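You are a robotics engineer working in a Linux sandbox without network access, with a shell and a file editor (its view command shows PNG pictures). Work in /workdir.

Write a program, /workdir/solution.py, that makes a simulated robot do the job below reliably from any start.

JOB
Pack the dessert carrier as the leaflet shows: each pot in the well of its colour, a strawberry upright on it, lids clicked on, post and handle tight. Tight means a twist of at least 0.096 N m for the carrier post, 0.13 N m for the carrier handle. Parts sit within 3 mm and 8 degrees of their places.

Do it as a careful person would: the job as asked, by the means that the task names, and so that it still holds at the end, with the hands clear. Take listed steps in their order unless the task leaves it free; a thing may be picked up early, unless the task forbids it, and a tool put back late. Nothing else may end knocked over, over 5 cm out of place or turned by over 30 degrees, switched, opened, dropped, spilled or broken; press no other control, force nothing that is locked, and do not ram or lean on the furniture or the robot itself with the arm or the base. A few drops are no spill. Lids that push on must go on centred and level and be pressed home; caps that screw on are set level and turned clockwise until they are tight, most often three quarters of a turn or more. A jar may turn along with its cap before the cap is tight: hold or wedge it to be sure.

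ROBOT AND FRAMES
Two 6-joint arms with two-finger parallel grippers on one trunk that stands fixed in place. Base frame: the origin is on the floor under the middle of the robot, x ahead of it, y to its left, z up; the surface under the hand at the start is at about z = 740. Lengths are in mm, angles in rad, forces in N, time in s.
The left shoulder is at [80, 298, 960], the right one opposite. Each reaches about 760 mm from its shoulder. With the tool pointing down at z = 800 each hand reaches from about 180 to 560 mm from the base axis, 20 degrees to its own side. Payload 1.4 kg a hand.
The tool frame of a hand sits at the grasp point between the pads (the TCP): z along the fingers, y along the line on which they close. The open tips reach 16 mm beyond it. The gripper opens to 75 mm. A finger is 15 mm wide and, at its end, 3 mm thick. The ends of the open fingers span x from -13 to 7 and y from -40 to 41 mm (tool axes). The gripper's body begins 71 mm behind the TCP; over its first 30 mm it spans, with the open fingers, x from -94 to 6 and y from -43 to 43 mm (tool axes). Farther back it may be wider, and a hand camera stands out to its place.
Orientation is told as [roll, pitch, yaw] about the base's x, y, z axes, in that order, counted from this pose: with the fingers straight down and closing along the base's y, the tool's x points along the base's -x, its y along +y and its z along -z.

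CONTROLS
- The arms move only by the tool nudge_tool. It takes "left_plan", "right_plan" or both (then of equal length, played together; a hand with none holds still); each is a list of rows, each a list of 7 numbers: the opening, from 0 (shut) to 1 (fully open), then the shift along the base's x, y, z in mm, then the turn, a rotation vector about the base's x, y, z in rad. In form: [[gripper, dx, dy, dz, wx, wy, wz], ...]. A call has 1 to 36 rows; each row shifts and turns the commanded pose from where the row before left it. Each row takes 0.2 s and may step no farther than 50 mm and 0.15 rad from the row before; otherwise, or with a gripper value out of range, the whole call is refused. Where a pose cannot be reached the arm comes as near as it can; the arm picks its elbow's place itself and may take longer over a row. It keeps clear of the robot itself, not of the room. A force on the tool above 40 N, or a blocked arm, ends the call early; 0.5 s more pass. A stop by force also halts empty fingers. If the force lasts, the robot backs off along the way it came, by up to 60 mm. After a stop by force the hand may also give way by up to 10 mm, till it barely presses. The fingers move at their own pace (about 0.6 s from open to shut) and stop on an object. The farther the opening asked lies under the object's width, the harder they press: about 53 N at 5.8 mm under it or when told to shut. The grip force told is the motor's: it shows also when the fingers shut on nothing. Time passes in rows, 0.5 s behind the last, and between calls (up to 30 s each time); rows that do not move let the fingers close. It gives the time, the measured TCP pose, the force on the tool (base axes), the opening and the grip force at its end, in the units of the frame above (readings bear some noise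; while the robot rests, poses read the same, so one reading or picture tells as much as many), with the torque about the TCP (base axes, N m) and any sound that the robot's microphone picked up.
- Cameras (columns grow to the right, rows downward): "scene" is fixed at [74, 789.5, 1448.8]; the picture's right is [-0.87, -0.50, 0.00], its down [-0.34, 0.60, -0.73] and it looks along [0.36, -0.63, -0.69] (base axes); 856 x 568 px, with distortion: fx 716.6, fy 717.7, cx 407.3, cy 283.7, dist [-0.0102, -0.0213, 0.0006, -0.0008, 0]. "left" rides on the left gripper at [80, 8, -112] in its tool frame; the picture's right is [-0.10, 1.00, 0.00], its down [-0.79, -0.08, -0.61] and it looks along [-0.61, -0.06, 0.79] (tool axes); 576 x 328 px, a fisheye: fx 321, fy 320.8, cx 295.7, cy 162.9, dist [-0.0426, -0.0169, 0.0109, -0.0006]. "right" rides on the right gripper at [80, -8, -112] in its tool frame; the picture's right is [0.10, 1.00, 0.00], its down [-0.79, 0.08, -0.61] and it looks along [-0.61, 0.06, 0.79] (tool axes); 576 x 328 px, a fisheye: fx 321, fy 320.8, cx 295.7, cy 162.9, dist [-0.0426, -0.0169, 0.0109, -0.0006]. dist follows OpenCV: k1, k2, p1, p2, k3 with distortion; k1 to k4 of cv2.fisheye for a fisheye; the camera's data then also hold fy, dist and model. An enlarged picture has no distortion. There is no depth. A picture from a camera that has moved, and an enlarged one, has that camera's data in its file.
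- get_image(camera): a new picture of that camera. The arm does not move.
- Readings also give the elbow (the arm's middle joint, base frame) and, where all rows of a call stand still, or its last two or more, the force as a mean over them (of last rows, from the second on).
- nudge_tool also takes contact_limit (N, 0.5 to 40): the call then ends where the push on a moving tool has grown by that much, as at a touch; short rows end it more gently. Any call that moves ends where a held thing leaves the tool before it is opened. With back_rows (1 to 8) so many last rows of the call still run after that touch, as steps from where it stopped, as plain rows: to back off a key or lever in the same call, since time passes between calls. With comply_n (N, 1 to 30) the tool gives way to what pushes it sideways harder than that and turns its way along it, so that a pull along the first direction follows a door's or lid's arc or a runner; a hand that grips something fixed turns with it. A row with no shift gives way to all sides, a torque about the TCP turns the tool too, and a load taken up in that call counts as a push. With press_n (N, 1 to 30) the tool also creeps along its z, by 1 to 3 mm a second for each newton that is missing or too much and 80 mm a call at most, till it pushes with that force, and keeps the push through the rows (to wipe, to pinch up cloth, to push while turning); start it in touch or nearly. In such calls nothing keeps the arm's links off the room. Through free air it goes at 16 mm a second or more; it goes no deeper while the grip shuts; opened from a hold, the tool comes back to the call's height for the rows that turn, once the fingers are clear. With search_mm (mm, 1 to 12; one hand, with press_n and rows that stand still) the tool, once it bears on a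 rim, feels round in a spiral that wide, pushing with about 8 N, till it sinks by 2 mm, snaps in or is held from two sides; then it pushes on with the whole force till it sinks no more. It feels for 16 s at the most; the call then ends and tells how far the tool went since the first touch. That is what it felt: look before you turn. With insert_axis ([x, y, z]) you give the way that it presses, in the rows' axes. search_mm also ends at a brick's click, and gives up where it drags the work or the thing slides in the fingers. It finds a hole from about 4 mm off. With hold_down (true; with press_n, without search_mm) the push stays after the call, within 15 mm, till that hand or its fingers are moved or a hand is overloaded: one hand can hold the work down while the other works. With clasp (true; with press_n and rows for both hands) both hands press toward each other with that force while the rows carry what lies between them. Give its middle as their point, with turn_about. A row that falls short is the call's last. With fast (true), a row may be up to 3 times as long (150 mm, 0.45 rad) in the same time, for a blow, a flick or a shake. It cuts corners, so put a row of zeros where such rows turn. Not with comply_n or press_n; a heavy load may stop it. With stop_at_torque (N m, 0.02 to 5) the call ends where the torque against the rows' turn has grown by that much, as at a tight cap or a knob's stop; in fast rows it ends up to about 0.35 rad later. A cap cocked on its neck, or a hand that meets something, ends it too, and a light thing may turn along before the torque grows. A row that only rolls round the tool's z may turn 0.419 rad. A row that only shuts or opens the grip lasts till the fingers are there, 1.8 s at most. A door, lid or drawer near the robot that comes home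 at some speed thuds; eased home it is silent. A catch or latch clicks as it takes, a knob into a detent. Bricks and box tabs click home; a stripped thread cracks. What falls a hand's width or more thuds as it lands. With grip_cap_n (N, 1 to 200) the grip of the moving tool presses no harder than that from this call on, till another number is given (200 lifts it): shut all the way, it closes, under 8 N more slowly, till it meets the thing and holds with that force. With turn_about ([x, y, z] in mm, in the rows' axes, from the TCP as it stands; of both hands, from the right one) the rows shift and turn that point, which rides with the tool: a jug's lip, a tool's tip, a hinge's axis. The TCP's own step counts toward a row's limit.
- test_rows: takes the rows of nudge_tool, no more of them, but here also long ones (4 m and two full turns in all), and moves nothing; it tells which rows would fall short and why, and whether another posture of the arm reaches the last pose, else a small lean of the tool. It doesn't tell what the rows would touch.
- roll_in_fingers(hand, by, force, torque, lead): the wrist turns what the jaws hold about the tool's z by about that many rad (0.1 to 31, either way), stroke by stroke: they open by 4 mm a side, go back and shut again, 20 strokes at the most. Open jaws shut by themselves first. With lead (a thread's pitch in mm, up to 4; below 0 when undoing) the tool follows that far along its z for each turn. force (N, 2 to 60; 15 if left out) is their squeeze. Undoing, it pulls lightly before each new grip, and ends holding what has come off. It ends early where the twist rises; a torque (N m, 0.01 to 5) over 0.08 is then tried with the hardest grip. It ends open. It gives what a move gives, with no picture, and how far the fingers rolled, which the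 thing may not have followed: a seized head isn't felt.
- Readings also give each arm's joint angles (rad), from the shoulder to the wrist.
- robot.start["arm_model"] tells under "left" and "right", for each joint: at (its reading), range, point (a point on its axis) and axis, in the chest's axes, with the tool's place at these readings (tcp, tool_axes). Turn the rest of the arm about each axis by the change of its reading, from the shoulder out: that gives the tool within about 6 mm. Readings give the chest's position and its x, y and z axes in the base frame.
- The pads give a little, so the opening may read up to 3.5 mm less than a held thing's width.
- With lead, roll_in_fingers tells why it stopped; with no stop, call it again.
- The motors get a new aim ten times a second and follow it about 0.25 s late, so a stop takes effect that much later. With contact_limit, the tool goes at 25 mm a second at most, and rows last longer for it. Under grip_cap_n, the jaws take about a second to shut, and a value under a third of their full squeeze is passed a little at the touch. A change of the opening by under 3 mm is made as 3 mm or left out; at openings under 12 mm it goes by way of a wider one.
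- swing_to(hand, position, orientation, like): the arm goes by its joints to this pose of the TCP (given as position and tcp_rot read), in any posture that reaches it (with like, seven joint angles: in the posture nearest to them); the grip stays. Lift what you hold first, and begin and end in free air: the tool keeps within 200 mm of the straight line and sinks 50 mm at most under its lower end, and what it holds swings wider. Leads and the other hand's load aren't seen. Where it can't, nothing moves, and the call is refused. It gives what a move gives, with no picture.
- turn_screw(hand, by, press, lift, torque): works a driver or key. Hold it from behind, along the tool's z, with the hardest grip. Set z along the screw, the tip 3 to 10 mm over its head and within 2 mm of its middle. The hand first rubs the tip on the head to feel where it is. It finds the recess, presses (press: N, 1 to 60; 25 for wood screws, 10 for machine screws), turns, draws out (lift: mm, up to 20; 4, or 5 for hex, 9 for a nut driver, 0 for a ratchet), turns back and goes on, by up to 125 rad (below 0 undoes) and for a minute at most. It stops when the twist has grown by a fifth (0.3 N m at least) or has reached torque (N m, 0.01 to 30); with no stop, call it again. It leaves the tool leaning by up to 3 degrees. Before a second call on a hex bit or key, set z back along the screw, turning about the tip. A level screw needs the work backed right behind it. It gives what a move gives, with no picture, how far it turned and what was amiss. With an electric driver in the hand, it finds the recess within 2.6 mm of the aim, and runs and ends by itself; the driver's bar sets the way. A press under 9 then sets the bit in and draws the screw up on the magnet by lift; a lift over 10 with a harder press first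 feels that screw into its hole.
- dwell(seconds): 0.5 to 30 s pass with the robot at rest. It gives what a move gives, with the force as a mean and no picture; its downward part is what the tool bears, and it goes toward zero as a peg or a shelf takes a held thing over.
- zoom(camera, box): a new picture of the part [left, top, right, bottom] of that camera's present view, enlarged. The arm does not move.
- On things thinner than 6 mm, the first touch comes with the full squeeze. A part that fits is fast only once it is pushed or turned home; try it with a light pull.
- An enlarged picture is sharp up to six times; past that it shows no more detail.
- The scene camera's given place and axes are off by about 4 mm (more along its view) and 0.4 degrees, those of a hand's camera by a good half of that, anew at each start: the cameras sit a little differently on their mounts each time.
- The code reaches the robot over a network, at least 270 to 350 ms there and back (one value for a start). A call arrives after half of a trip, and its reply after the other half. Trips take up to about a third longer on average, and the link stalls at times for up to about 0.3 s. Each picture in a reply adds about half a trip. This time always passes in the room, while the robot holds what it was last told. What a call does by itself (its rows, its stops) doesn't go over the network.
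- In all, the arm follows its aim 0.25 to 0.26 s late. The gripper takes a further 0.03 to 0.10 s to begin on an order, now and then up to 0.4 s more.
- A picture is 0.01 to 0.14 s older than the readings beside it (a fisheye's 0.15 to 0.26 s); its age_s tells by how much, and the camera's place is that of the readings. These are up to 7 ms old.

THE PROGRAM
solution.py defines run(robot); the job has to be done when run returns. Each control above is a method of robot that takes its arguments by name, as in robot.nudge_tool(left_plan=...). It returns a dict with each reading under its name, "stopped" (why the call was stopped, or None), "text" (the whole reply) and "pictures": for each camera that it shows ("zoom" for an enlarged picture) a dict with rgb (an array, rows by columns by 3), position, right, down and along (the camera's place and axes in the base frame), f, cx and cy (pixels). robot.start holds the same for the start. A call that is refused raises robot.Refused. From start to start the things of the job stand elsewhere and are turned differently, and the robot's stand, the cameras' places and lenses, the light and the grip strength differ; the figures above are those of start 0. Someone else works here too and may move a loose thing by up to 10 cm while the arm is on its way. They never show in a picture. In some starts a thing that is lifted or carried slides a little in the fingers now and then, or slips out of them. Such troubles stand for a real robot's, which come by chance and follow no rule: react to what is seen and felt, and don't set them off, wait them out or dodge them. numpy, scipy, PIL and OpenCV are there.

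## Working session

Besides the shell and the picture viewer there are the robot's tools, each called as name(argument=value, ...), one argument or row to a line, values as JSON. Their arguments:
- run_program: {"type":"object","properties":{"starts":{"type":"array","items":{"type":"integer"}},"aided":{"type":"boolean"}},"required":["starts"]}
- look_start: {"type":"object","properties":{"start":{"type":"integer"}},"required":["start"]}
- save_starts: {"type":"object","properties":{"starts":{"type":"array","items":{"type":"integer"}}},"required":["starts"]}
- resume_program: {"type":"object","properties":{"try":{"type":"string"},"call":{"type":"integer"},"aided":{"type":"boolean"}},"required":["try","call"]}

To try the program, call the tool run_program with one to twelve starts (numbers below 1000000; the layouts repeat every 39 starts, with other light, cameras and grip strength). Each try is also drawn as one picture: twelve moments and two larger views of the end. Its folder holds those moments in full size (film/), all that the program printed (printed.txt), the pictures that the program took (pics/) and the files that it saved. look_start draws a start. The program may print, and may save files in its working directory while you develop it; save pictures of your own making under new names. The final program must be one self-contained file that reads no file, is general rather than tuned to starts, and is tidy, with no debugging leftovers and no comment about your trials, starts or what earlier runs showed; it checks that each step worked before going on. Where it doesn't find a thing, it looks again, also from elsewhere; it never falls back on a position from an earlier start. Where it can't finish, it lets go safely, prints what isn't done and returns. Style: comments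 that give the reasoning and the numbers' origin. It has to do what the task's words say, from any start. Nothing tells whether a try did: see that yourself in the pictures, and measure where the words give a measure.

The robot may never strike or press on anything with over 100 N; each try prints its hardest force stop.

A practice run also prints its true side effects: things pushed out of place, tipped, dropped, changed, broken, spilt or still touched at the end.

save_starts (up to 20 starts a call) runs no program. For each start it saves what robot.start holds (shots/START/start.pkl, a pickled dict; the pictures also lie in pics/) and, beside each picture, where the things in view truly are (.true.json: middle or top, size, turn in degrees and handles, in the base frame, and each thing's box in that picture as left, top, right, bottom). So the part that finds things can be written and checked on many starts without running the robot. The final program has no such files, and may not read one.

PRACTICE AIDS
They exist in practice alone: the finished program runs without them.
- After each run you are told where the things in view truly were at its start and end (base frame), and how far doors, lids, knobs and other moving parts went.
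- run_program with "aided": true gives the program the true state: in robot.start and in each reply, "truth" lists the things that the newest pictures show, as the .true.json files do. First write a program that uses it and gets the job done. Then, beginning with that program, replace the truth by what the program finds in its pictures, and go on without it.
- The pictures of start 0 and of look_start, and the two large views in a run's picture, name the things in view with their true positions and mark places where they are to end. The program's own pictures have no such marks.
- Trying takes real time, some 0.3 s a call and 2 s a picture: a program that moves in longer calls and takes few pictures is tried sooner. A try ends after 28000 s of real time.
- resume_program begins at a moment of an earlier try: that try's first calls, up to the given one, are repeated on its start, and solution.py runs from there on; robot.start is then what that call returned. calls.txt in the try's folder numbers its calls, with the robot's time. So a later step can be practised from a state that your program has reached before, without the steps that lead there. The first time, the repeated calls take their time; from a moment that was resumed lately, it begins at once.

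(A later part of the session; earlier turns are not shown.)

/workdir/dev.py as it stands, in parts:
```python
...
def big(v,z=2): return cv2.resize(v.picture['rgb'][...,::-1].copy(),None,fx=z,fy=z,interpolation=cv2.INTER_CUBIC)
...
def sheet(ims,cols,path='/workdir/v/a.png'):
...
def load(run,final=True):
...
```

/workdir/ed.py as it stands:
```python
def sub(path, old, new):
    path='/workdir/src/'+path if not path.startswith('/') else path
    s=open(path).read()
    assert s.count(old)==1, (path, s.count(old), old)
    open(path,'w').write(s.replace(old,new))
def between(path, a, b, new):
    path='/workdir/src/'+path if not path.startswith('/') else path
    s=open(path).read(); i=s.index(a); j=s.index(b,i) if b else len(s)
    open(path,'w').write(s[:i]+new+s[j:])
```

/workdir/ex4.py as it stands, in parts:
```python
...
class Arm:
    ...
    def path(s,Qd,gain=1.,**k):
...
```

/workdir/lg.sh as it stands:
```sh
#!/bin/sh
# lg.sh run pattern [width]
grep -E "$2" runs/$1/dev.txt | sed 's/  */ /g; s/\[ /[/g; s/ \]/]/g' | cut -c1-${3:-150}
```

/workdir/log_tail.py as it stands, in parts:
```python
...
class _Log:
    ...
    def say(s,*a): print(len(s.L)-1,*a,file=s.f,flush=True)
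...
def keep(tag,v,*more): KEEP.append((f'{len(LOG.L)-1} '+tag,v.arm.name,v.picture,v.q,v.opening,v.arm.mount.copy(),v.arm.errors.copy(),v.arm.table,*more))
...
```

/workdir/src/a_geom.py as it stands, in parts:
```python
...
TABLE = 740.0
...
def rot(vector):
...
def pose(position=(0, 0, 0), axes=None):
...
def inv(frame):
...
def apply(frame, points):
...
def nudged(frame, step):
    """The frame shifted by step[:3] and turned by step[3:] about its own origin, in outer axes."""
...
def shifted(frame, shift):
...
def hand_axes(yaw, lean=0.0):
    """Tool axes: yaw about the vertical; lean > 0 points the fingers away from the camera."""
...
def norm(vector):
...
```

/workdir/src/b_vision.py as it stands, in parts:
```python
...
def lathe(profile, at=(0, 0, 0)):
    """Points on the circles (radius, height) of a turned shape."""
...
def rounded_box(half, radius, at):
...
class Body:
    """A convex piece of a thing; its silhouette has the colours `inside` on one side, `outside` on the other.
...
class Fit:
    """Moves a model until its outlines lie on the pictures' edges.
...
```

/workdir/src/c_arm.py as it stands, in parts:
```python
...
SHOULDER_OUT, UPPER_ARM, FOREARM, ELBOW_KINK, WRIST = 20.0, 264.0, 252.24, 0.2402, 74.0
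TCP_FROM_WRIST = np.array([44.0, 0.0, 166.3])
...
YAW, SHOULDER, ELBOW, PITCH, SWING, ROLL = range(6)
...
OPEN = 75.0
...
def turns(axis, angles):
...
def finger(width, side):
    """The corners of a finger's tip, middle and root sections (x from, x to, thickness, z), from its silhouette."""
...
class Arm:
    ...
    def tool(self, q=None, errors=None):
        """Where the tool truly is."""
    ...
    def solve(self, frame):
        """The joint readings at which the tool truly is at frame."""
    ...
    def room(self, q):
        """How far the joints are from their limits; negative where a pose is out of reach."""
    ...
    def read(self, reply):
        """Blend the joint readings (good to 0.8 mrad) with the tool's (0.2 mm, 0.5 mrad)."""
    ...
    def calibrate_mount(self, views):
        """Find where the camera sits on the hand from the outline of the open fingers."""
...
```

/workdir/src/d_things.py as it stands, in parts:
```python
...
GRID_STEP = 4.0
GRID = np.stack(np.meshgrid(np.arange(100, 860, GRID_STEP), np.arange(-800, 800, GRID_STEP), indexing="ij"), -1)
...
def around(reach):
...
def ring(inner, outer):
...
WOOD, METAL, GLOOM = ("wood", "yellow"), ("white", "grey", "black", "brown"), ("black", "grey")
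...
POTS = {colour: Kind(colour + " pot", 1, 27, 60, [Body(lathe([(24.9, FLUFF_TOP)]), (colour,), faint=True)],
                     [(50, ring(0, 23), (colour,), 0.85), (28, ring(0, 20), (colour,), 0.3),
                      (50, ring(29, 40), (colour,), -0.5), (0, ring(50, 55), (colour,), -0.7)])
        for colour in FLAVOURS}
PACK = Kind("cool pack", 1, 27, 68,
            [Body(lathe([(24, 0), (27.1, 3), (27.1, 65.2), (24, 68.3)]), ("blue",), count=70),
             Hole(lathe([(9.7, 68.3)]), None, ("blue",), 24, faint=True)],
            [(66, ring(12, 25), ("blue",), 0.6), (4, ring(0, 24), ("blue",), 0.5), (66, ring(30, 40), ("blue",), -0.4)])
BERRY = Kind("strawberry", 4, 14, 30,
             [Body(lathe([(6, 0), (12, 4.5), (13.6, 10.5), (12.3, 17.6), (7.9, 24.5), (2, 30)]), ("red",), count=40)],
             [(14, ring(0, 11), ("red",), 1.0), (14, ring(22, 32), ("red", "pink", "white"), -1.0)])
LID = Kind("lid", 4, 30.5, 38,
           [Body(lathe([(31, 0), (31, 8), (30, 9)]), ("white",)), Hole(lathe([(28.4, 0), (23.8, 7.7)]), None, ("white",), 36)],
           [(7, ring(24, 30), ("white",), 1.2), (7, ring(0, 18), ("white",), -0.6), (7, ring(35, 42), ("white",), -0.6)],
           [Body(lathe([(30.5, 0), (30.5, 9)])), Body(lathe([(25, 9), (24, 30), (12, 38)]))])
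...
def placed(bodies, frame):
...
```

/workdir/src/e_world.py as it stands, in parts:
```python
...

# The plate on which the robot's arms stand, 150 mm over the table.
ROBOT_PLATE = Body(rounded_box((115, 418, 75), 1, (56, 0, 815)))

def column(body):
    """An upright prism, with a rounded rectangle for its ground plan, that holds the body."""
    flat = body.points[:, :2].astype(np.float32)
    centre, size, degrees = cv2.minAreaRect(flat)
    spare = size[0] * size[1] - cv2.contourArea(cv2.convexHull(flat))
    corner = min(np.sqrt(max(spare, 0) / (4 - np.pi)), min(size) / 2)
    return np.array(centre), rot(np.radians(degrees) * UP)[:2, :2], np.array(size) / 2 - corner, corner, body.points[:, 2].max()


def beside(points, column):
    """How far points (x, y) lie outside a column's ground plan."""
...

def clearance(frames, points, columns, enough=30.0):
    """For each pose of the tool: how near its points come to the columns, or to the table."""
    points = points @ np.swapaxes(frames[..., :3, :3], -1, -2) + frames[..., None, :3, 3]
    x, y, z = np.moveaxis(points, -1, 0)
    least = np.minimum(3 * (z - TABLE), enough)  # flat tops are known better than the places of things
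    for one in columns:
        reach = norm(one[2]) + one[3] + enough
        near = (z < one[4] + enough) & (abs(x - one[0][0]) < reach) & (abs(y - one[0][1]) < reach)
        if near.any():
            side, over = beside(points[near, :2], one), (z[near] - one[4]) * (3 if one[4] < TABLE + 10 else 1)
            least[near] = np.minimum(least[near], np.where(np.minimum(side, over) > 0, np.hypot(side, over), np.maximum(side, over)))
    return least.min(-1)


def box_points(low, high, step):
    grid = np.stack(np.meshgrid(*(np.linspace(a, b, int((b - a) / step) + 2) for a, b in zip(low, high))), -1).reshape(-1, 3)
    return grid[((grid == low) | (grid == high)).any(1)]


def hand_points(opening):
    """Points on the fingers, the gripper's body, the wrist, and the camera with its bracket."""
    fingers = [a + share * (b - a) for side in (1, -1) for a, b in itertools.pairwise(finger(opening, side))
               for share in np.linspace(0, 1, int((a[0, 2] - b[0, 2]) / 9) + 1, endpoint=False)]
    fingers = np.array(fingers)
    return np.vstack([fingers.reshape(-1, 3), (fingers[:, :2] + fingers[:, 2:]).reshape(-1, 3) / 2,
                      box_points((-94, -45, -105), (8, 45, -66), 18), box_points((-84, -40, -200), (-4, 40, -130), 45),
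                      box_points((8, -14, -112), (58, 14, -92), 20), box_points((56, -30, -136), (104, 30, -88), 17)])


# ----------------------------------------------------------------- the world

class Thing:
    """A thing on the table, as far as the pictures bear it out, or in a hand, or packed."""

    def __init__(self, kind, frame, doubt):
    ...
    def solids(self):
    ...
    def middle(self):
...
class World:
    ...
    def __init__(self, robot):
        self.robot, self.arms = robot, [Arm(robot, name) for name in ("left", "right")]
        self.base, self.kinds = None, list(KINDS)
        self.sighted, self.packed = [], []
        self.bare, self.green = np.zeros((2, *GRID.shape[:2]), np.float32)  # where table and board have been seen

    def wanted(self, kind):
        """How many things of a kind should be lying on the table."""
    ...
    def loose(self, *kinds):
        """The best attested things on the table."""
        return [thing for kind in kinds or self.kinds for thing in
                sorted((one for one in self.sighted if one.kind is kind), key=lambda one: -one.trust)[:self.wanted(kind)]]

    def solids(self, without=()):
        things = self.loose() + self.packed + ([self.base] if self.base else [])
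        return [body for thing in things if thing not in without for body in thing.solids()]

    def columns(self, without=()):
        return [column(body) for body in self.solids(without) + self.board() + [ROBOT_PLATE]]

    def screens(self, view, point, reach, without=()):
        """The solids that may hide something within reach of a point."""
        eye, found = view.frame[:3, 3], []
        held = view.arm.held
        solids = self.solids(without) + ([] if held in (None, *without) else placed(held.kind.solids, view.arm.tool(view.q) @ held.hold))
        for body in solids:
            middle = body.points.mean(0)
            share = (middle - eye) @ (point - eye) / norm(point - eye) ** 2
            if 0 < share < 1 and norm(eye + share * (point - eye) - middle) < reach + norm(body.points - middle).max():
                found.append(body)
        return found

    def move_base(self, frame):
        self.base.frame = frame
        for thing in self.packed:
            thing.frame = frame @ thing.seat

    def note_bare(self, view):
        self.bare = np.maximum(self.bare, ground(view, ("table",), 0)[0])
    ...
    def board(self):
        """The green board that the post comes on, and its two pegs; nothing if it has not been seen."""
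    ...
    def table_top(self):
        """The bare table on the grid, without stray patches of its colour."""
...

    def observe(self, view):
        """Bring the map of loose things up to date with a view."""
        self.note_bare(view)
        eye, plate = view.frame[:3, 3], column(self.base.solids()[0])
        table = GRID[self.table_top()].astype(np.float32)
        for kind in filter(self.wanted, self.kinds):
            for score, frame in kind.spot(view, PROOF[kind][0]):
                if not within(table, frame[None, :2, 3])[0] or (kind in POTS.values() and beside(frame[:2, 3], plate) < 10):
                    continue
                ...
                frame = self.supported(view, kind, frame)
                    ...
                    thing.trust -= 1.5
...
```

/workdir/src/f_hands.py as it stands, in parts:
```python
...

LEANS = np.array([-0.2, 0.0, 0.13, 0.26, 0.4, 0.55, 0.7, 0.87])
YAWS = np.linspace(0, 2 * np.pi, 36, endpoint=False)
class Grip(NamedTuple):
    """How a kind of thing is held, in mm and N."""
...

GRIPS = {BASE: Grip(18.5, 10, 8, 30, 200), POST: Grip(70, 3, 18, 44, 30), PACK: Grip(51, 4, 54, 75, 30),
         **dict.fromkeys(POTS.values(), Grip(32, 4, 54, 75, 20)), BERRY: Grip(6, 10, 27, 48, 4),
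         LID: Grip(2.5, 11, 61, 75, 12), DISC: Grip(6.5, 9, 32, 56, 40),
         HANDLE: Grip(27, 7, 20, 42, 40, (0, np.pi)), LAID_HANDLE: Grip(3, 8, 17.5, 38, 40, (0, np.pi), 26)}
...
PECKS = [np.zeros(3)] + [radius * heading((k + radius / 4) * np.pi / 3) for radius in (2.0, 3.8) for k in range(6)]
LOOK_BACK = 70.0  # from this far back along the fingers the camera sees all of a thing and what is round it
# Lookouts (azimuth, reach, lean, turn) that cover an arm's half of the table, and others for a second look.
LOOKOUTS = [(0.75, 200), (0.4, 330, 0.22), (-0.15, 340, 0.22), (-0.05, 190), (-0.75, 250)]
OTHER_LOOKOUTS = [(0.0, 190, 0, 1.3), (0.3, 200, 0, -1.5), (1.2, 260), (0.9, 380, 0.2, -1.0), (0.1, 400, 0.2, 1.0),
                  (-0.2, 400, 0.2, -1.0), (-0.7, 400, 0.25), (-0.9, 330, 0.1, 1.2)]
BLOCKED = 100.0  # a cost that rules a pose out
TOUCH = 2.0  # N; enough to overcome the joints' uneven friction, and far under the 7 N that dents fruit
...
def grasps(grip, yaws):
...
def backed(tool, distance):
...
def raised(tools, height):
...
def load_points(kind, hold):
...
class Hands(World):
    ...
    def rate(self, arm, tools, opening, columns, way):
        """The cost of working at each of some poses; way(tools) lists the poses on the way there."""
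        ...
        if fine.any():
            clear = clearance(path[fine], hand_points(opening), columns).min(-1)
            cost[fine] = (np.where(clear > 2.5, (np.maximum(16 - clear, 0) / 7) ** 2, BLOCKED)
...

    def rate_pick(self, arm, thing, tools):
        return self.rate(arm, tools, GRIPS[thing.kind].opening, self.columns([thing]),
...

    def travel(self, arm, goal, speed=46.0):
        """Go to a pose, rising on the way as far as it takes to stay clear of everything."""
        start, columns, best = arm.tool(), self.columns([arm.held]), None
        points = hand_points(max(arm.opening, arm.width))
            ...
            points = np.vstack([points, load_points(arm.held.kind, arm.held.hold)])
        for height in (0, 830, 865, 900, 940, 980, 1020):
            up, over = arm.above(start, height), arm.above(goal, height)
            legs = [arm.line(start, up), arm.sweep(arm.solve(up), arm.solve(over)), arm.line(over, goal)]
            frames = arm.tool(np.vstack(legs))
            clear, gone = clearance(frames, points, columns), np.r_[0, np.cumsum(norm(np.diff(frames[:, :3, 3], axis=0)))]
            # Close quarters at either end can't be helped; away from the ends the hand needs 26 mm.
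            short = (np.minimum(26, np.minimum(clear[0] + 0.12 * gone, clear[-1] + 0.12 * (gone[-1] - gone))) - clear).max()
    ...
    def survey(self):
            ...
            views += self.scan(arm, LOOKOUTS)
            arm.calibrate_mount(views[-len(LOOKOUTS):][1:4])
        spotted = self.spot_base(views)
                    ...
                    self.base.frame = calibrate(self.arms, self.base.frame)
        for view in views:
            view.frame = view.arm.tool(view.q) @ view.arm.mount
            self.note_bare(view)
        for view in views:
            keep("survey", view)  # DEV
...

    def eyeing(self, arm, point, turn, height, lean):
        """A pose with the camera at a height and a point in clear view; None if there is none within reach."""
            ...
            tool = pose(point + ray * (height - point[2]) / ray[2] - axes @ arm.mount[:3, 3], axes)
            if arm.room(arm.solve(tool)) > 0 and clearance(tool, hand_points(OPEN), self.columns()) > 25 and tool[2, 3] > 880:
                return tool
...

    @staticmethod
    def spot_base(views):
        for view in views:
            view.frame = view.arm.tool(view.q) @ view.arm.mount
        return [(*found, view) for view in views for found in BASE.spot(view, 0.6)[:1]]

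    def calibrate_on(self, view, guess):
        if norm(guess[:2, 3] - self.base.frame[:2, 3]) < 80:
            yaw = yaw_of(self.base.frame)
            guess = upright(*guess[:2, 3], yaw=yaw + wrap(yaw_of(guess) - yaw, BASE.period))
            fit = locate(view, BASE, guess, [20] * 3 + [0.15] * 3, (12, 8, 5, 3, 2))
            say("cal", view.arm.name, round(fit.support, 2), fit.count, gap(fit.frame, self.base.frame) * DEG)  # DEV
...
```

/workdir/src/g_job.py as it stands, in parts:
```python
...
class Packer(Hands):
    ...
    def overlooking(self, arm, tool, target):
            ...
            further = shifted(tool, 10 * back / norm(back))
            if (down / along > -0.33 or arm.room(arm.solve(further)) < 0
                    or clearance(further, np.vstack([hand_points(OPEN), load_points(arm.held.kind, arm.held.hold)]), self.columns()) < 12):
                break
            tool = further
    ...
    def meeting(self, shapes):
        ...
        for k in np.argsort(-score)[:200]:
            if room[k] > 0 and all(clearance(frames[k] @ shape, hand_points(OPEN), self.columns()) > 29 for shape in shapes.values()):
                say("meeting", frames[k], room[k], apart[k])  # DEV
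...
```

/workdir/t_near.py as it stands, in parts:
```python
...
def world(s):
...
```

View /workdir/v/a.png

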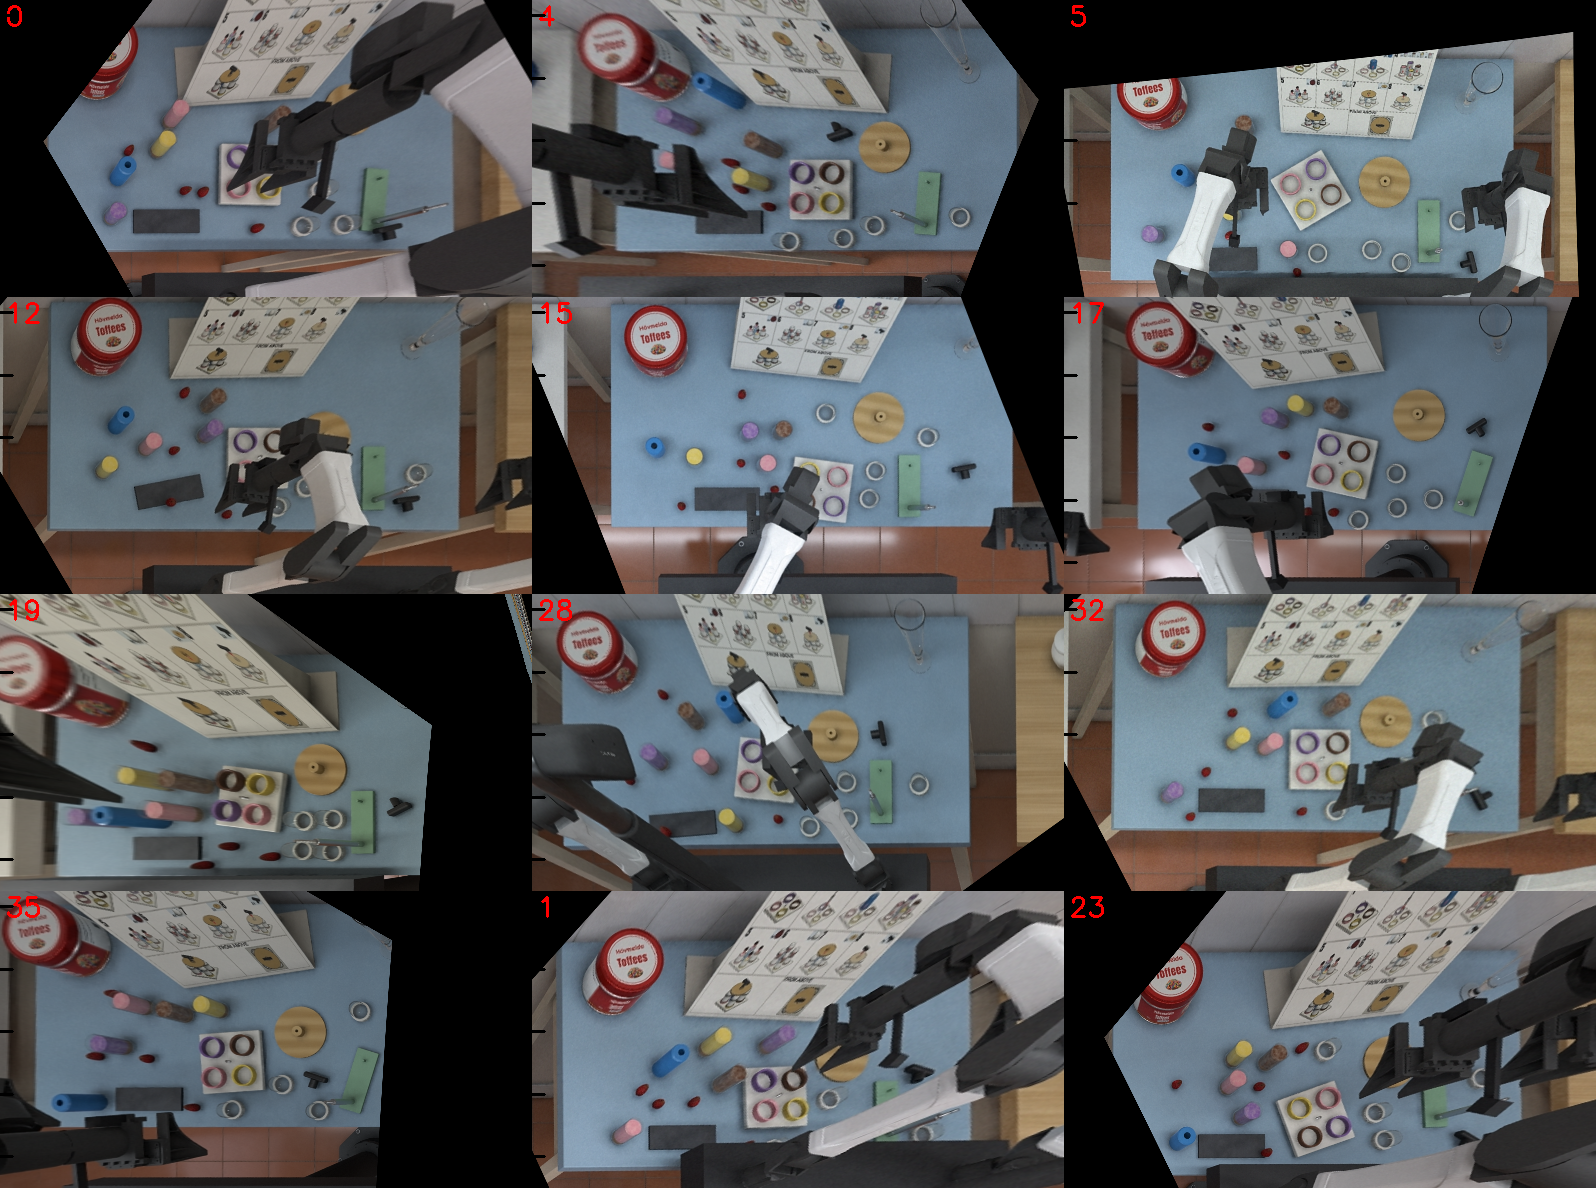

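```bash
cd /workdir && cp -r src src_bak14 && python3 - <<'E'
from ed import *
between('e_world.py','# The plate on which the robot','def column(body)','''# The slab on which the arms stand overhangs the table; its size is measured in pictures.
SLAB_FRONT = 160.0
SLAB = Body(rounded_box((120, 430, 30), 0.5, (SLAB_FRONT - 120, 0, 830)), GLOOM, ("table", "floor", "wood", "white", "pink"), 300)


''')
between('e_world.py','def clearance(','def box_points','')
between('e_world.py','def hand_points(','# ----------------------------------------------------------------- the world','''def hand_points(opening):
    """Points on the fingers, the gripper's body and motor, and the camera with its bracket, as pictures show them."""
    fingers = np.array([a + share * (b - a) for side in (1, -1) for a, b in itertools.pairwise(finger(opening, side))
                        for share in np.linspace(0, 1, int((a[0, 2] - b[0, 2]) / 9) + 1, endpoint=False)])
    root = box_points((-95, opening / 2, -66), (-76, opening / 2 + 26, -50), 30)
    camera = apply(pose((88, 0, -122), rot([0, np.pi / 4, 0])), box_points((-12, -13, -12), (12, 13, 12), 20))
    return np.vstack([fingers.reshape(-1, 3), (fingers[:, :2] + fingers[:, 2:]).reshape(-1, 3) / 2, root, root * [1, -1, 1],
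                      box_points((-94, -43, -101), (7, 43, -66), 18), box_points((-74, -30, -200), (-14, 30, -125), 40),
                      box_points((8, -13, -128), (72, 13, -117), 27), camera])


WRIST_MOTOR = box_points((-146, -33, -203), (-84, 33, -133), 34)  # juts out, and does not roll with the tool


''')
sub('e_world.py','''        self.bare, self.green = np.zeros((2, *GRID.shape[:2]), np.float32)  # where table and board have been seen
''','''        self.bare, self.green = np.zeros((2, *GRID.shape[:2]), np.float32)  # where table and board have been seen
        self.slab, self.scenery = pose(), np.full(GRID.shape[:2], np.inf)
''')
sub('e_world.py','[:self.wanted(kind)]]','[:max(self.wanted(kind), 0)]]')
between('e_world.py','    def solids(self, without=()):\n        things','    def screens','''    def solids(self, without=()):
        things = self.loose() + self.packed + ([self.base] if self.base else [])
        return [body for thing in things if thing not in without for body in thing.solids()]

    def columns(self, without=()):
        feet = [Body(lathe([(50, -100), (50, 40)], arm.root)) for arm in self.arms]
        return [column(body) for body in self.solids(without) + self.board() + placed([SLAB], self.slab) + feet]

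    def clearance(self, arm, q, points, columns, enough=30.0):
        """For each posture of an arm: how near its wrist and some points of its tool come to anything."""
        parts = ((arm.tool(q), points), (arm.tool(q * (np.arange(6) != ROLL)), WRIST_MOTOR))
        points = np.concatenate([one @ np.swapaxes(at[..., :3, :3], -1, -2) + at[..., None, :3, 3] for at, one in parts], -2)
        x, y, z = np.moveaxis(points, -1, 0)
        cell = np.moveaxis(((points[..., :2] - GRID[0, 0]) / GRID_STEP).astype(int).clip(0, np.array(GRID.shape[:2]) - 1), -1, 0)
        least = np.minimum(3 * (z - TABLE), enough)  # flat tops are known better than the places of things
        least = np.minimum(least, np.maximum(self.scenery[tuple(cell)], z - TABLE - 300))
        for one in columns:
            reach = abs(one[1]) @ one[2] + one[3] + enough
            near = (z < one[4] + enough) & (abs(x - one[0][0]) < reach[0]) & (abs(y - one[0][1]) < reach[1])
            if near.any():
                side, over = beside(points[near, :2], one), (z[near] - one[4]) * (3 if one[4] < TABLE + 10 else 1)
                least[near] = np.minimum(least[near], np.where(np.minimum(side, over) > 0, np.hypot(side, over), np.maximum(side, over)))
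        return least.min(-1)

''')
sub('e_world.py','''                found.append(body)
        return found
''','''                found.append(body)
        return found + placed([SLAB], self.slab) * bool(eye[0] < self.slab[0, 3] + SLAB_FRONT)
''')
sub('e_world.py','''    def observe(self, view):''','''    def map_scenery(self):
        """Great patches at the back where no table shows are the leaflet and the like: note how far away they are."""
        top = self.table_top()
        unknown = ~top & np.maximum.accumulate(top)
        for one in self.columns():
            unknown &= beside(GRID, one) > 25
        great = cv2.morphologyEx(unknown.astype(np.uint8), cv2.MORPH_OPEN, ring(0, 60)(around(60)).astype(np.uint8))
        self.scenery = cv2.distanceTransform(1 - great, cv2.DIST_L2, 5) * GRID_STEP

    def observe(self, view):''')

sub('f_hands.py','LEANS = np.array([-0.2, 0.0, 0.13, 0.26, 0.4, 0.55, 0.7, 0.87])','LEANS = np.array([-0.33, -0.18, 0.0, 0.13, 0.26, 0.4, 0.55, 0.7, 0.82, 0.93, 1.05])')
sub('f_hands.py','BERRY: Grip(6, 10, 27, 48, 4)','BERRY: Grip(6, 10, 27, 39, 4)')
sub('f_hands.py','POST: Grip(70, 3, 18, 44, 30)','POST: Grip(70, 3, 18, 44, 40)')
between('f_hands.py','LOOKOUTS = [(0.75','BLOCKED =','''# The first shows the slab's corner, and the last what lies close to the slab.
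LOOKOUTS = [(0.0, 190, 0, 1.3), (0.75, 200), (0.4, 330, 0.22), (-0.15, 340, 0.22), (-0.05, 190), (-0.75, 250), (-0.3, 210, 0, -1.1)]
OTHER_LOOKOUTS = [(0.3, 200, 0, -1.5), (1.2, 260), (0.9, 380, 0.2, -1.0), (0.1, 400, 0.2, 1.0),
                  (-0.2, 400, 0.2, -1.0), (-0.7, 400, 0.25), (-0.9, 330, 0.1, 1.2)]
''')
sub('f_hands.py','clear = clearance(path[fine], hand_points(opening), columns).min(-1)','clear = self.clearance(arm, q[fine], hand_points(opening), columns).min(-1)')
between('f_hands.py','    def rate_pick(','    def travel(','''    def hovering(self, arm, tools):
        """Where to look from before a grasp: further back, leaning no more than 0.55, the camera in front of the slab."""
        excess = np.maximum(np.arcsin(-tools[..., 2, 0]) - 0.55, 0)
        hover = backed(tools, LOOK_BACK + HAND_LENGTH)
        hover[..., :3, :3] = hover[..., :3, :3] @ turns(1, excess)
        hover = backed(hover, -HAND_LENGTH)
        hover[..., 2, 3] += HAND_LENGTH * excess
        hover[..., 0, 3] += np.maximum(self.slab[0, 3] + SLAB_FRONT + 8 - (hover @ arm.mount)[..., 0, 3], 0)
        return hover

    def stacked(self, frame):
        """What is packed in the same well as a place: it lies between the fingers, and is no obstacle."""
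        return [thing for thing in self.packed if norm(thing.seat[:2, 3]) > 20 > norm((thing.frame - frame)[:2, 3])]

    def rate_pick(self, arm, thing, tools):
        hover = self.hovering(arm, tools)
        costs = self.rate(arm, tools, GRIPS[thing.kind].opening, self.columns([thing, *self.stacked(thing.frame)]),
                          lambda t: [backed(t, 24), backed(t, 50), hover, raised(t, 35)])
        cameras = hover @ arm.mount
        _, down, along = np.einsum("...ji,...j->i...", cameras[..., :3, :3], thing.middle() - cameras[..., :3, 3])
        return costs + 0.02 * abs(hover - backed(tools, LOOK_BACK))[..., 0, 3] + BLOCKED * (down / along < -0.42)

    def rate_put(self, arm, kind, target, tools, entry):
        return self.rate(arm, tools, GRIPS[kind].width + 9, self.columns(self.stacked(target)),
                         lambda t: [backed(t, 25), backed(t, 50), raised(t, entry / 2), raised(t, entry + 14)])

''')
sub('f_hands.py','LOOK_BACK = 70.0','HAND_LENGTH = WRIST + TCP_FROM_WRIST[2]\nLOOK_BACK = 70.0')
sub('f_hands.py','''            frames = arm.tool(np.vstack(legs))
            clear, gone = clearance(frames, points, columns), np.r_[0, np.cumsum(norm(np.diff(frames[:, :3, 3], axis=0)))]
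''','''            clear = self.clearance(arm, np.vstack(legs), points, columns)
            gone = np.r_[0, np.cumsum(norm(np.diff(arm.tool(np.vstack(legs))[:, :3, 3], axis=0)))]
''')
sub('f_hands.py','''            if arm.room(arm.solve(tool)) > 0 and clearance(tool, hand_points(OPEN), self.columns()) > 25 and tool[2, 3] > 880:''','''            if self.roomy(arm, tool, 25) and tool[2, 3] > 880:''')
sub('f_hands.py','''    def travel(self''','''    @staticmethod
    def bulk(arm):
        """Points on the hand and on what it holds."""
        points = hand_points(max(arm.opening, arm.width))
        return np.vstack([points, load_points(arm.held.kind, arm.held.hold)]) if arm.held else points

    def roomy(self, arm, tool, clear):
        q = arm.solve(tool)
        return arm.room(q) > 0 and self.clearance(arm, q, self.bulk(arm), self.columns([arm.held])) > clear

    def travel(self''')
between('f_hands.py','        start, columns, best = arm.tool()','        for height in (0, 830','''        start, points, columns, best = arm.tool(), self.bulk(arm), self.columns([arm.held]), None
''')
sub('f_hands.py','arm.calibrate_mount(views[-len(LOOKOUTS):][1:4])','arm.calibrate_mount(views[-len(LOOKOUTS):][2:5])')
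sub('f_hands.py','''        for view in views:
            keep("survey", view)  # DEV
            self.observe(view)
''','''        self.sight_slab(views[0], views[len(LOOKOUTS)])
        for view in views:
            keep("survey", view)  # DEV
            self.observe(view)
        self.map_scenery()
''')
sub('f_hands.py','''    def eyeing(''','''    def sight_slab(self, *views):
        """The calibration leaves the whole map up to 2 cm off, so find the slab in it.

        The robot keeps clear of the slab by its readings, so it counts as no further back than it is told.
        """
        fits = [Fit(lambda x, view=view: [(view, inv(view.frame) @ nudged(pose(), x), [SLAB], [])], np.zeros(6),
                    [20, 20, 2, 1e-3, 1e-3, 1e-3], (24, 12, 6, 3, 2)) for view in views]
        say("slab", [(round(fit.support, 2), fit.count, fit.x[:3]) for fit in fits])  # DEV
        self.slab = pose((max(np.mean([fit.x[0] if fit.support > 0.5 else 15 for fit in fits]), 0), 0, 0))

    def eyeing(''')
sub('g_job.py','''            if (down / along > -0.33 or arm.room(arm.solve(further)) < 0
                    or clearance(further, np.vstack([hand_points(OPEN), load_points(arm.held.kind, arm.held.hold)]), self.columns()) < 12):
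''','''            if down / along > -0.33 or not self.roomy(arm, further, 12):
''')
sub('g_job.py','all(clearance(frames[k] @ shape, hand_points(OPEN), self.columns()) > 29 for shape in shapes.values())','all(self.roomy(arm, frames[k] @ shape, 29) for arm, shape in shapes.items())')
E
cat > t_x.py <<'E'
exec(open('t_near.py').read().split("if __name__")[0])
W=world(0); a=W.arms[0]
for l in(.55,.93):
    T=pose((700,298,761),hand_axes(0,l)); H=W.hovering(a,T); print(H,(H@a.mount)[:3,3])
E
python3 t_x.py; time python3 t_near.py
```

```text
[[ -0.85   0.     0.52 663.41]
 [  0.     1.     0.   298.  ]
 [ -0.52   0.    -0.85 820.68]
 [  0.     0.     0.     1.  ]] [536.89 305.41 875.46]
[[ -0.85   0.     0.52 576.86]
 [  0.     1.     0.   298.  ]
 [ -0.52   0.    -0.85 832.96]
 [  0.     0.     0.     1.  ]] [450.34 305.41 887.75]
0 15 []
1 15 []
2 15 ['lid(639,-119) 1.9 a1 l0.55 y20']
3 15 []
4 15 []
5 15 ['straw(182,99) 100.0 a0 l-0.33 y90', 'straw(299,314) 100.0 a0 l-0.33 y240']
6 15 []
7 15 []
8 15 []
9 15 []
10 15 []
11 15 []
12 15 ['straw(728,282) 4.5 a0 l0.93 y30']
13 15 []
14 15 []
15 15 ['lid(668,-91) 2.1 a1 l0.7 y290']
16 15 []
17 15 []
18 15 []
19 15 []
20 15 []
21 15 []
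22 15 []
23 15 []
24 15 []
25 15 []
26 15 []
27 15 []
28 15 []
29 15 ['lid(685,-420) 2.0 a1 l0.7 y240']
30 15 []
31 15 []
32 15 []
33 15 []
34 15 []
35 15 ['straw(727,476) 100.0 a0 l-0.33 y0', 'lid(671,-302) 1.9 a1 l0.55 y60']
36 15 []
37 15 []
38 15 []
real	1m37.614s
user	1m34.437s
sys	0m3.135s
```

```bash
cd /workdir && cat > t_x.py <<'E'
exec(open('t_near.py').read().split("if __name__")[0])
for s in (1,4,5,10,12,15,17,19,23,28,31,32,35):
  for dx in (0,15):
    W=world(s); out=[]; W.slab=pose((dx/2,0,0))
    for kinds in ([PACK],list(POTS.values()),[BERRY],[LID]):
        for t in [t for t in W.sighted if t.kind in kinds]:
            if 240<t.frame[0,3]<670: continue
            f=shifted(t.frame,[dx*(t.frame[0,3]>400),0,0]); t.frame=f
            sh=grasps(GRIPS[t.kind],YAWS); c=np.array([W.rate_pick(a,t,t.frame@sh) for a in W.arms]); k=np.unravel_index(c.argmin(),c.shape)
            out.append(f'{t.kind.name[:4]}({t.frame[0,3]:.0f},{t.frame[1,3]:.0f}) {c.min():.1f} a{k[0]} l{LEANS[k[1]]} y{k[2]*10}')
        W.sighted=[t for t in W.sighted if t.kind not in kinds]
    print(s,dx,*out,sep='; ')
E
python3 t_x.py
```

```text
1; 0; stra(210,177) 0.0 a0 l-0.18 y280; lid(240,-378) 1.5 a1 l-0.33 y330; lid(200,89) 1.5 a0 l-0.18 y0
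1; 15; stra(210,177) 0.0 a0 l-0.18 y280; lid(240,-378) 1.5 a1 l-0.33 y330; lid(200,89) 1.6 a0 l-0.33 y10
4; 0; cool(735,201) 1.4 a0 l1.05 y60
4; 15; cool(750,201) 1.6 a0 l1.05 y70
5; 0; stra(182,99) 0.5 a0 l-0.33 y10; lid(213,-234) 1.5 a1 l-0.18 y120
5; 15; stra(182,99) 2.4 a0 l-0.33 y0; lid(213,-234) 1.5 a1 l-0.18 y120
10; 0; lid(230,-242) 1.5 a1 l-0.18 y150; lid(234,-496) 1.5 a1 l-0.33 y260
10; 15; lid(230,-242) 1.5 a1 l-0.18 y150; lid(234,-496) 1.5 a1 l-0.33 y260
12; 0; brow(693,203) 0.9 a0 l0.82 y140; stra(728,282) 1.1 a0 l0.82 y30
12; 15; brow(708,203) 1.1 a0 l0.93 y140; stra(743,282) 1.3 a0 l0.93 y30
15; 0; stra(728,178) 1.2 a0 l0.93 y20
15; 15; stra(743,178) 1.6 a0 l0.93 y40
17; 0; yell(686,62) 1.2 a0 l1.05 y30; brow(680,-46) 1.3 a1 l0.93 y260
17; 15; yell(701,62) 1.6 a0 l0.93 y50; brow(695,-46) 2.8 a1 l0.93 y240
19; 0; stra(190,187) 0.0 a0 l-0.33 y150; stra(217,-28) 0.0 a1 l-0.18 y270; lid(236,-123) 1.5 a1 l0.0 y150; lid(231,-217) 1.5 a1 l-0.18 y10
19; 15; stra(190,187) 0.1 a0 l-0.33 y160; stra(217,-28) 0.0 a1 l-0.18 y260; lid(236,-123) 1.5 a1 l0.0 y160; lid(231,-217) 1.5 a1 l-0.18 y10
23; 0; stra(219,225) 0.0 a0 l-0.33 y300
23; 15; stra(219,225) 0.0 a0 l-0.33 y300
28; 0; stra(723,416) 1.2 a0 l0.93 y180
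28; 15; stra(738,416) 1.3 a0 l0.93 y170
31; 0; stra(213,306) 0.0 a0 l-0.33 y140
31; 15; stra(213,306) 0.0 a0 l-0.33 y140
32; 0; cool(683,187) 0.8 a0 l0.7 y0; brow(687,13) 1.3 a1 l1.05 y150; stra(670,329) 0.4 a0 l0.55 y180
32; 15; cool(698,187) 1.0 a0 l0.82 y340; brow(702,13) 4.2 a1 l1.05 y140; stra(685,329) 0.6 a0 l0.7 y200
35; 0; pink(687,387) 0.6 a0 l0.7 y280; yell(676,147) 0.7 a0 l0.7 y110; stra(727,476) 1.4 a0 l0.93 y180; lid(671,-302) 1.9 a1 l0.55 y60
35; 15; pink(702,387) 0.9 a0 l0.82 y300; yell(691,147) 0.9 a0 l0.82 y100; stra(742,476) 100.0 a0 l-0.33 y0; lid(686,-302) 2.0 a1 l0.7 y40
```

```bash
cd /workdir && cat > t_x.py <<'E'
exec(open('dev.py').read())
ims=[]
for r in sorted(glob.glob('runs/013*')):
    try: V,_=load(r[5:])
    except Exception as e: continue
    print(r,[v.tag for v in V if 'disc' in v.tag or 'lid' in v.tag])
    for k,v in enumerate(V):
        if 'held keeper' in v.tag: ims+=[big(v,1),big(V[k-1],1),big(V[min(k+1,len(V)-1)],1)]
sheet(ims,3)
E
python3 t_x.py
```

```text
runs/013_start19 []
runs/013_start23 ['220 hover keeper disc', '222 near keeper disc', '233 held keeper disc']
runs/013_start8 ['219 hover keeper disc', '221 near keeper disc', '231 held keeper disc']
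runs/013_start9 []
```

View /workdir/v/a.png

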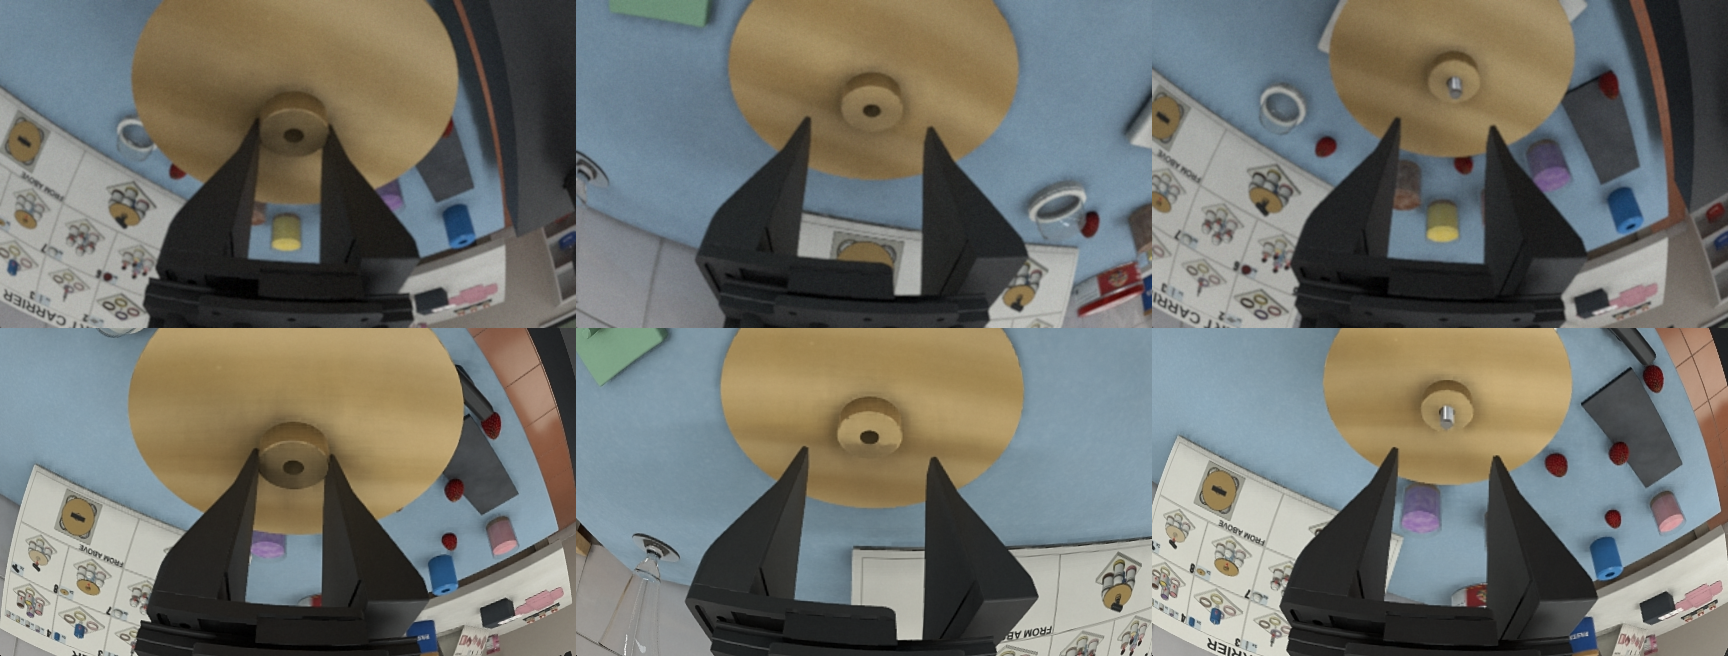

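```bash
cd /workdir && python3 - <<'E'
import pickle,glob,re,collections
C=collections.Counter()
for f in sorted(glob.glob('runs/01[0-4]*/log.pkl')):
    try: L=pickle.load(open(f,'rb'))
    except Exception: continue
    for n,k,r in L:
        if n=='test_rows': continue
        for l in r.get('text','').split('\n'):
            if not re.match(r'(left|right|chest|t:)',l.strip()): C[n+': '+re.sub(r'-?[\d.]+','#',l)[:230]]+=1
    del L
for k,v in C.most_common(30): print(v,k)
E
./lg.sh 013_start23 'turn|pull|STOP' 200 | tail -14; ls runs/013_start23; tail -5 runs/013_start23/printed.txt
```

```text
511 get_image: taken
8 zoom: # times; it has an f, cx and cy of its own
4 nudge_tool: stopped in row # (right hand): the held thing left the tool; the commanded pose is now the measured one
4 nudge_tool: stopped in row # (left hand): the torque grew by the amount asked; the commanded pose is now the measured one
2 nudge_tool: stopped in row # (right hand): the torque grew by the amount asked; the commanded pose is now the measured one
99 turn 180 True [2.59 -2.64 0.48 0.81 -0.11 -179.74] [1.62 2.28 3.82] [0. 0.05 0.05] 16.9 [0.0, 0.05, 0.05] [-1.79 -2.74 21.19 13.3 15.13 16.78]
100 pull 3.3 4.0 [0.39 1.11 -3.15]
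114 turn 180 True [1.23 1.05 -0.54 0.85 0.17 -179.51] [-0.98 1.2 1.94] [0.1 -0.01 0.01] 16.9 [0.1, -0.01, 0.01] [2.92 24.31 -12.36 14.57 -19.42 -18.89]
126 turn 180 True [1.81 1.65 -0.95 1.17 0.61 -179.69] [-1.65 1.37 1.73] [0.13 -0.04 0.06] 16.9 [0.13, -0.04, 0.06] [0.53 22.84 -10.89 14.29 -25.31 -17.68]
138 turn 180 True [2.4 2.34 -0.52 1.43 0.59 -179.54] [-1.12 0.95 1.96] [0.1 -0.06 0.03] 16.9 [0.1, -0.06, 0.03] [1.83 25.86 -12.05 15.5 -27.26 -19.22]
150 turn 180 True [1.99 2.51 -0.74 -0.97 -0.75 179.99] [-1.24 1.44 2.05] [0.08 -0.04 0.] 16.9 [0.08, -0.04, 0.0] [3.18 21.71 -8.2 8.75 -24.73 -9.11]
162 turn 180 True [1.92 2.43 -1.08 1. 0.72 -179.85] [-1.23 1.33 1.81] [0.17 0. 0.02] 16.9 [0.17, 0.0, 0.02] [2.96 20.34 -8.85 11.3 -25.02 -12.83]
174 turn 180 True [-0.04 0.51 -0.89 0.22 0.44 -179.94] [-2.16 1.14 2.69] [0.07 -0.22 -0.01] 16.9 [0.07, -0.22, -0.01] [0.82 16.66 -2.86 4.74 -18.16 -13.82]
186 turn 180 True [0.5 0.28 -0.86 0.38 0.28 -179.11] [-1.93 1.61 1.56] [-0.08 -0.15 0.15] 16.9 [-0.08, -0.15, 0.15] [2.08 17.89 -5.32 12.52 -17.69 -28.2]
200 STOPPED nudge_tool stopped in row 3 (left hand): the torque grew by the amount asked; the commanded pose is now the measured one
201 turn 180 False [-0.08 -0.96 0.33 -0.34 -0.32 -12.51] [0.9 -0.3 0.2] [-0.01 -0.01 -0.07] 16.9 [-0.04, -0.02, -0.22] [0.74 0.46 0.25 -0.73 0.17 -4.46]
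213 STOPPED nudge_tool stopped in row 3 (left hand): the torque grew by the amount asked; the commanded pose is now the measured one
214 turn 180 False [0.63 -0.58 0.23 -0.39 -0.35 -5.86] [0.9 0. 0.1] [0.09 0.15 0.04] 16.9 [0.2, 0.16, -0.2] [-0.01 0.54 -0.12 0.88 0.76 -6.53]
 return self.release(arm, seat)
calls.txt
ck_40.pkl
dev.txt
film
film.png
keep.pkl
log.pkl
pics
printed.txt
solution.py
  File "solution.py", line 1314, in sight_base
    raise Trouble("the carrier base is not where it was")
<run_path>.Trouble: the carrier base is not where it was

real 1126 cpu 108 calls 245
```

```bash
cd /workdir && grep -l "left the tool" runs/*/dev.txt; for f in $(grep -l "left the tool" runs/*/dev.txt); do echo == $f; grep -B3 -A2 "left the tool" $f | sed 's/  */ /g' | cut -c1-170; done; ls runs/013_start23/film | head -20
```

```text
runs/011_start2/dev.txt
== runs/011_start2/dev.txt
142 grip post 17.0 17.5 0.2 [ 27.96 1.47 102.05]
143 turn8 1470 [ 1.51 -0.72 -3.38 -0.02 -0.3 0.73] lag [ 1.13 -17.6 12.69 -10.74 8.68 19.5 ] F [3.4 1.7 1.6] T [-0.02 0.13 0.16] 16.8 17.6
144 turn8 1500 [ 3.69 1.08 -3.39 0.24 -0.51 0.43] lag [ -3.08 -21.56 19.38 -5.49 10.72 14.03] F [ 2.1 2.2 -0.6] T [0.02 0.07 0.1 ] 16.6 17.9
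145 STOPPED nudge_tool stopped in row 6 (right hand): the held thing left the tool; the commanded pose is now the measured one
146 turn8 1530 [14.63 5.28 -2.93 0.86 -2.26 0.91] lag [ -0.32 1.43 -0.11 3.94 -2.87 -10.97] F [1.9 0.2 1.2] T [0. 0.06 0.01] 3.4 25.6
147 STOPPED nudge_tool stopped in row 5 (right hand): the held thing left the tool; the commanded pose is now the measured one
148 turn8 1560 [21.11 1.9 -2.54 0.35 -3.25 5.99] lag [ 1.41 0.37 1.75 0.89 -6.81 -6.04] F [-1.1 0. -0.8] T [0. 0.01 0. ] 0.0 45.3
149 turn8 1590 [18.41 -4.42 -3.91 -0.15 -2.83 -0.57] lag [ 6.93 41.1 -22.31 59.58 -16.19 10.01] F [ 0.1 -2.3 1.8] T [0.04 0.06 0.03] 0.0 46.1
--
157 grip post 16.8 28.7 -0.1 [ 26.97 1.29 103.51]
158 turn9 1650 [ 1.35 0.15 -3.34 0.01 -0.56 1.38] lag [ 1.97 -11.92 4.62 -5.57 8.22 28.37] F [ 1.9 0.7 -0.2] T [-0.01 0.07 0.19] 16.8 28.9
159 turn9 1680 [ 4.79 1.67 -3.44 0.36 -0.83 1.03] lag [ -3.52 -17.39 13.5 1.47 12.02 24.05] F [2.7 2.6 0.9] T [-0.01 0.05 0.14] 16.6 28.0
160 STOPPED nudge_tool stopped in row 5 (right hand): the held thing left the tool; the commanded pose is now the measured one
161 turn9 1710 [14.28 6.35 -3.29 0.93 -2.14 3.41] lag [ -0.64 -0.09 2.85 -0.82 -2.79 -16.04] F [ 0.7 0.9 -0.8] T [-0.01 0.02 -0.07] 3.6 30.1
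162 STOPPED nudge_tool stopped in row 7 (right hand): the held thing left the tool; the commanded pose is now the measured one
163 turn9 1740 [21.74 2.3 -2.18 0.62 -3.34 0.35] lag [ 0.94 2.22 -0.47 3.21 -5.63 -10.25] F [ 0.6 0.4 -0.6] T [ 0. -0.02 -0.01] 0.0 45.9
164 turn9 1770 [18.87 -4.77 -4. -0.34 -2.69 -0.48] lag [ 7.06 33.12 -6.15 48.29 -17.86 11.96] F [-0.2 -0.6 2.4] T [0.05 0.04 0.03] 0.0 46.0
00_0s.png
01_29s.png
02_58s.png
03_87s.png
04_128s.png
05_164s.png
06_200s.png
07_254s.png
08_323s.png
09_403s.png
10_502s.png
11_610s.png
```

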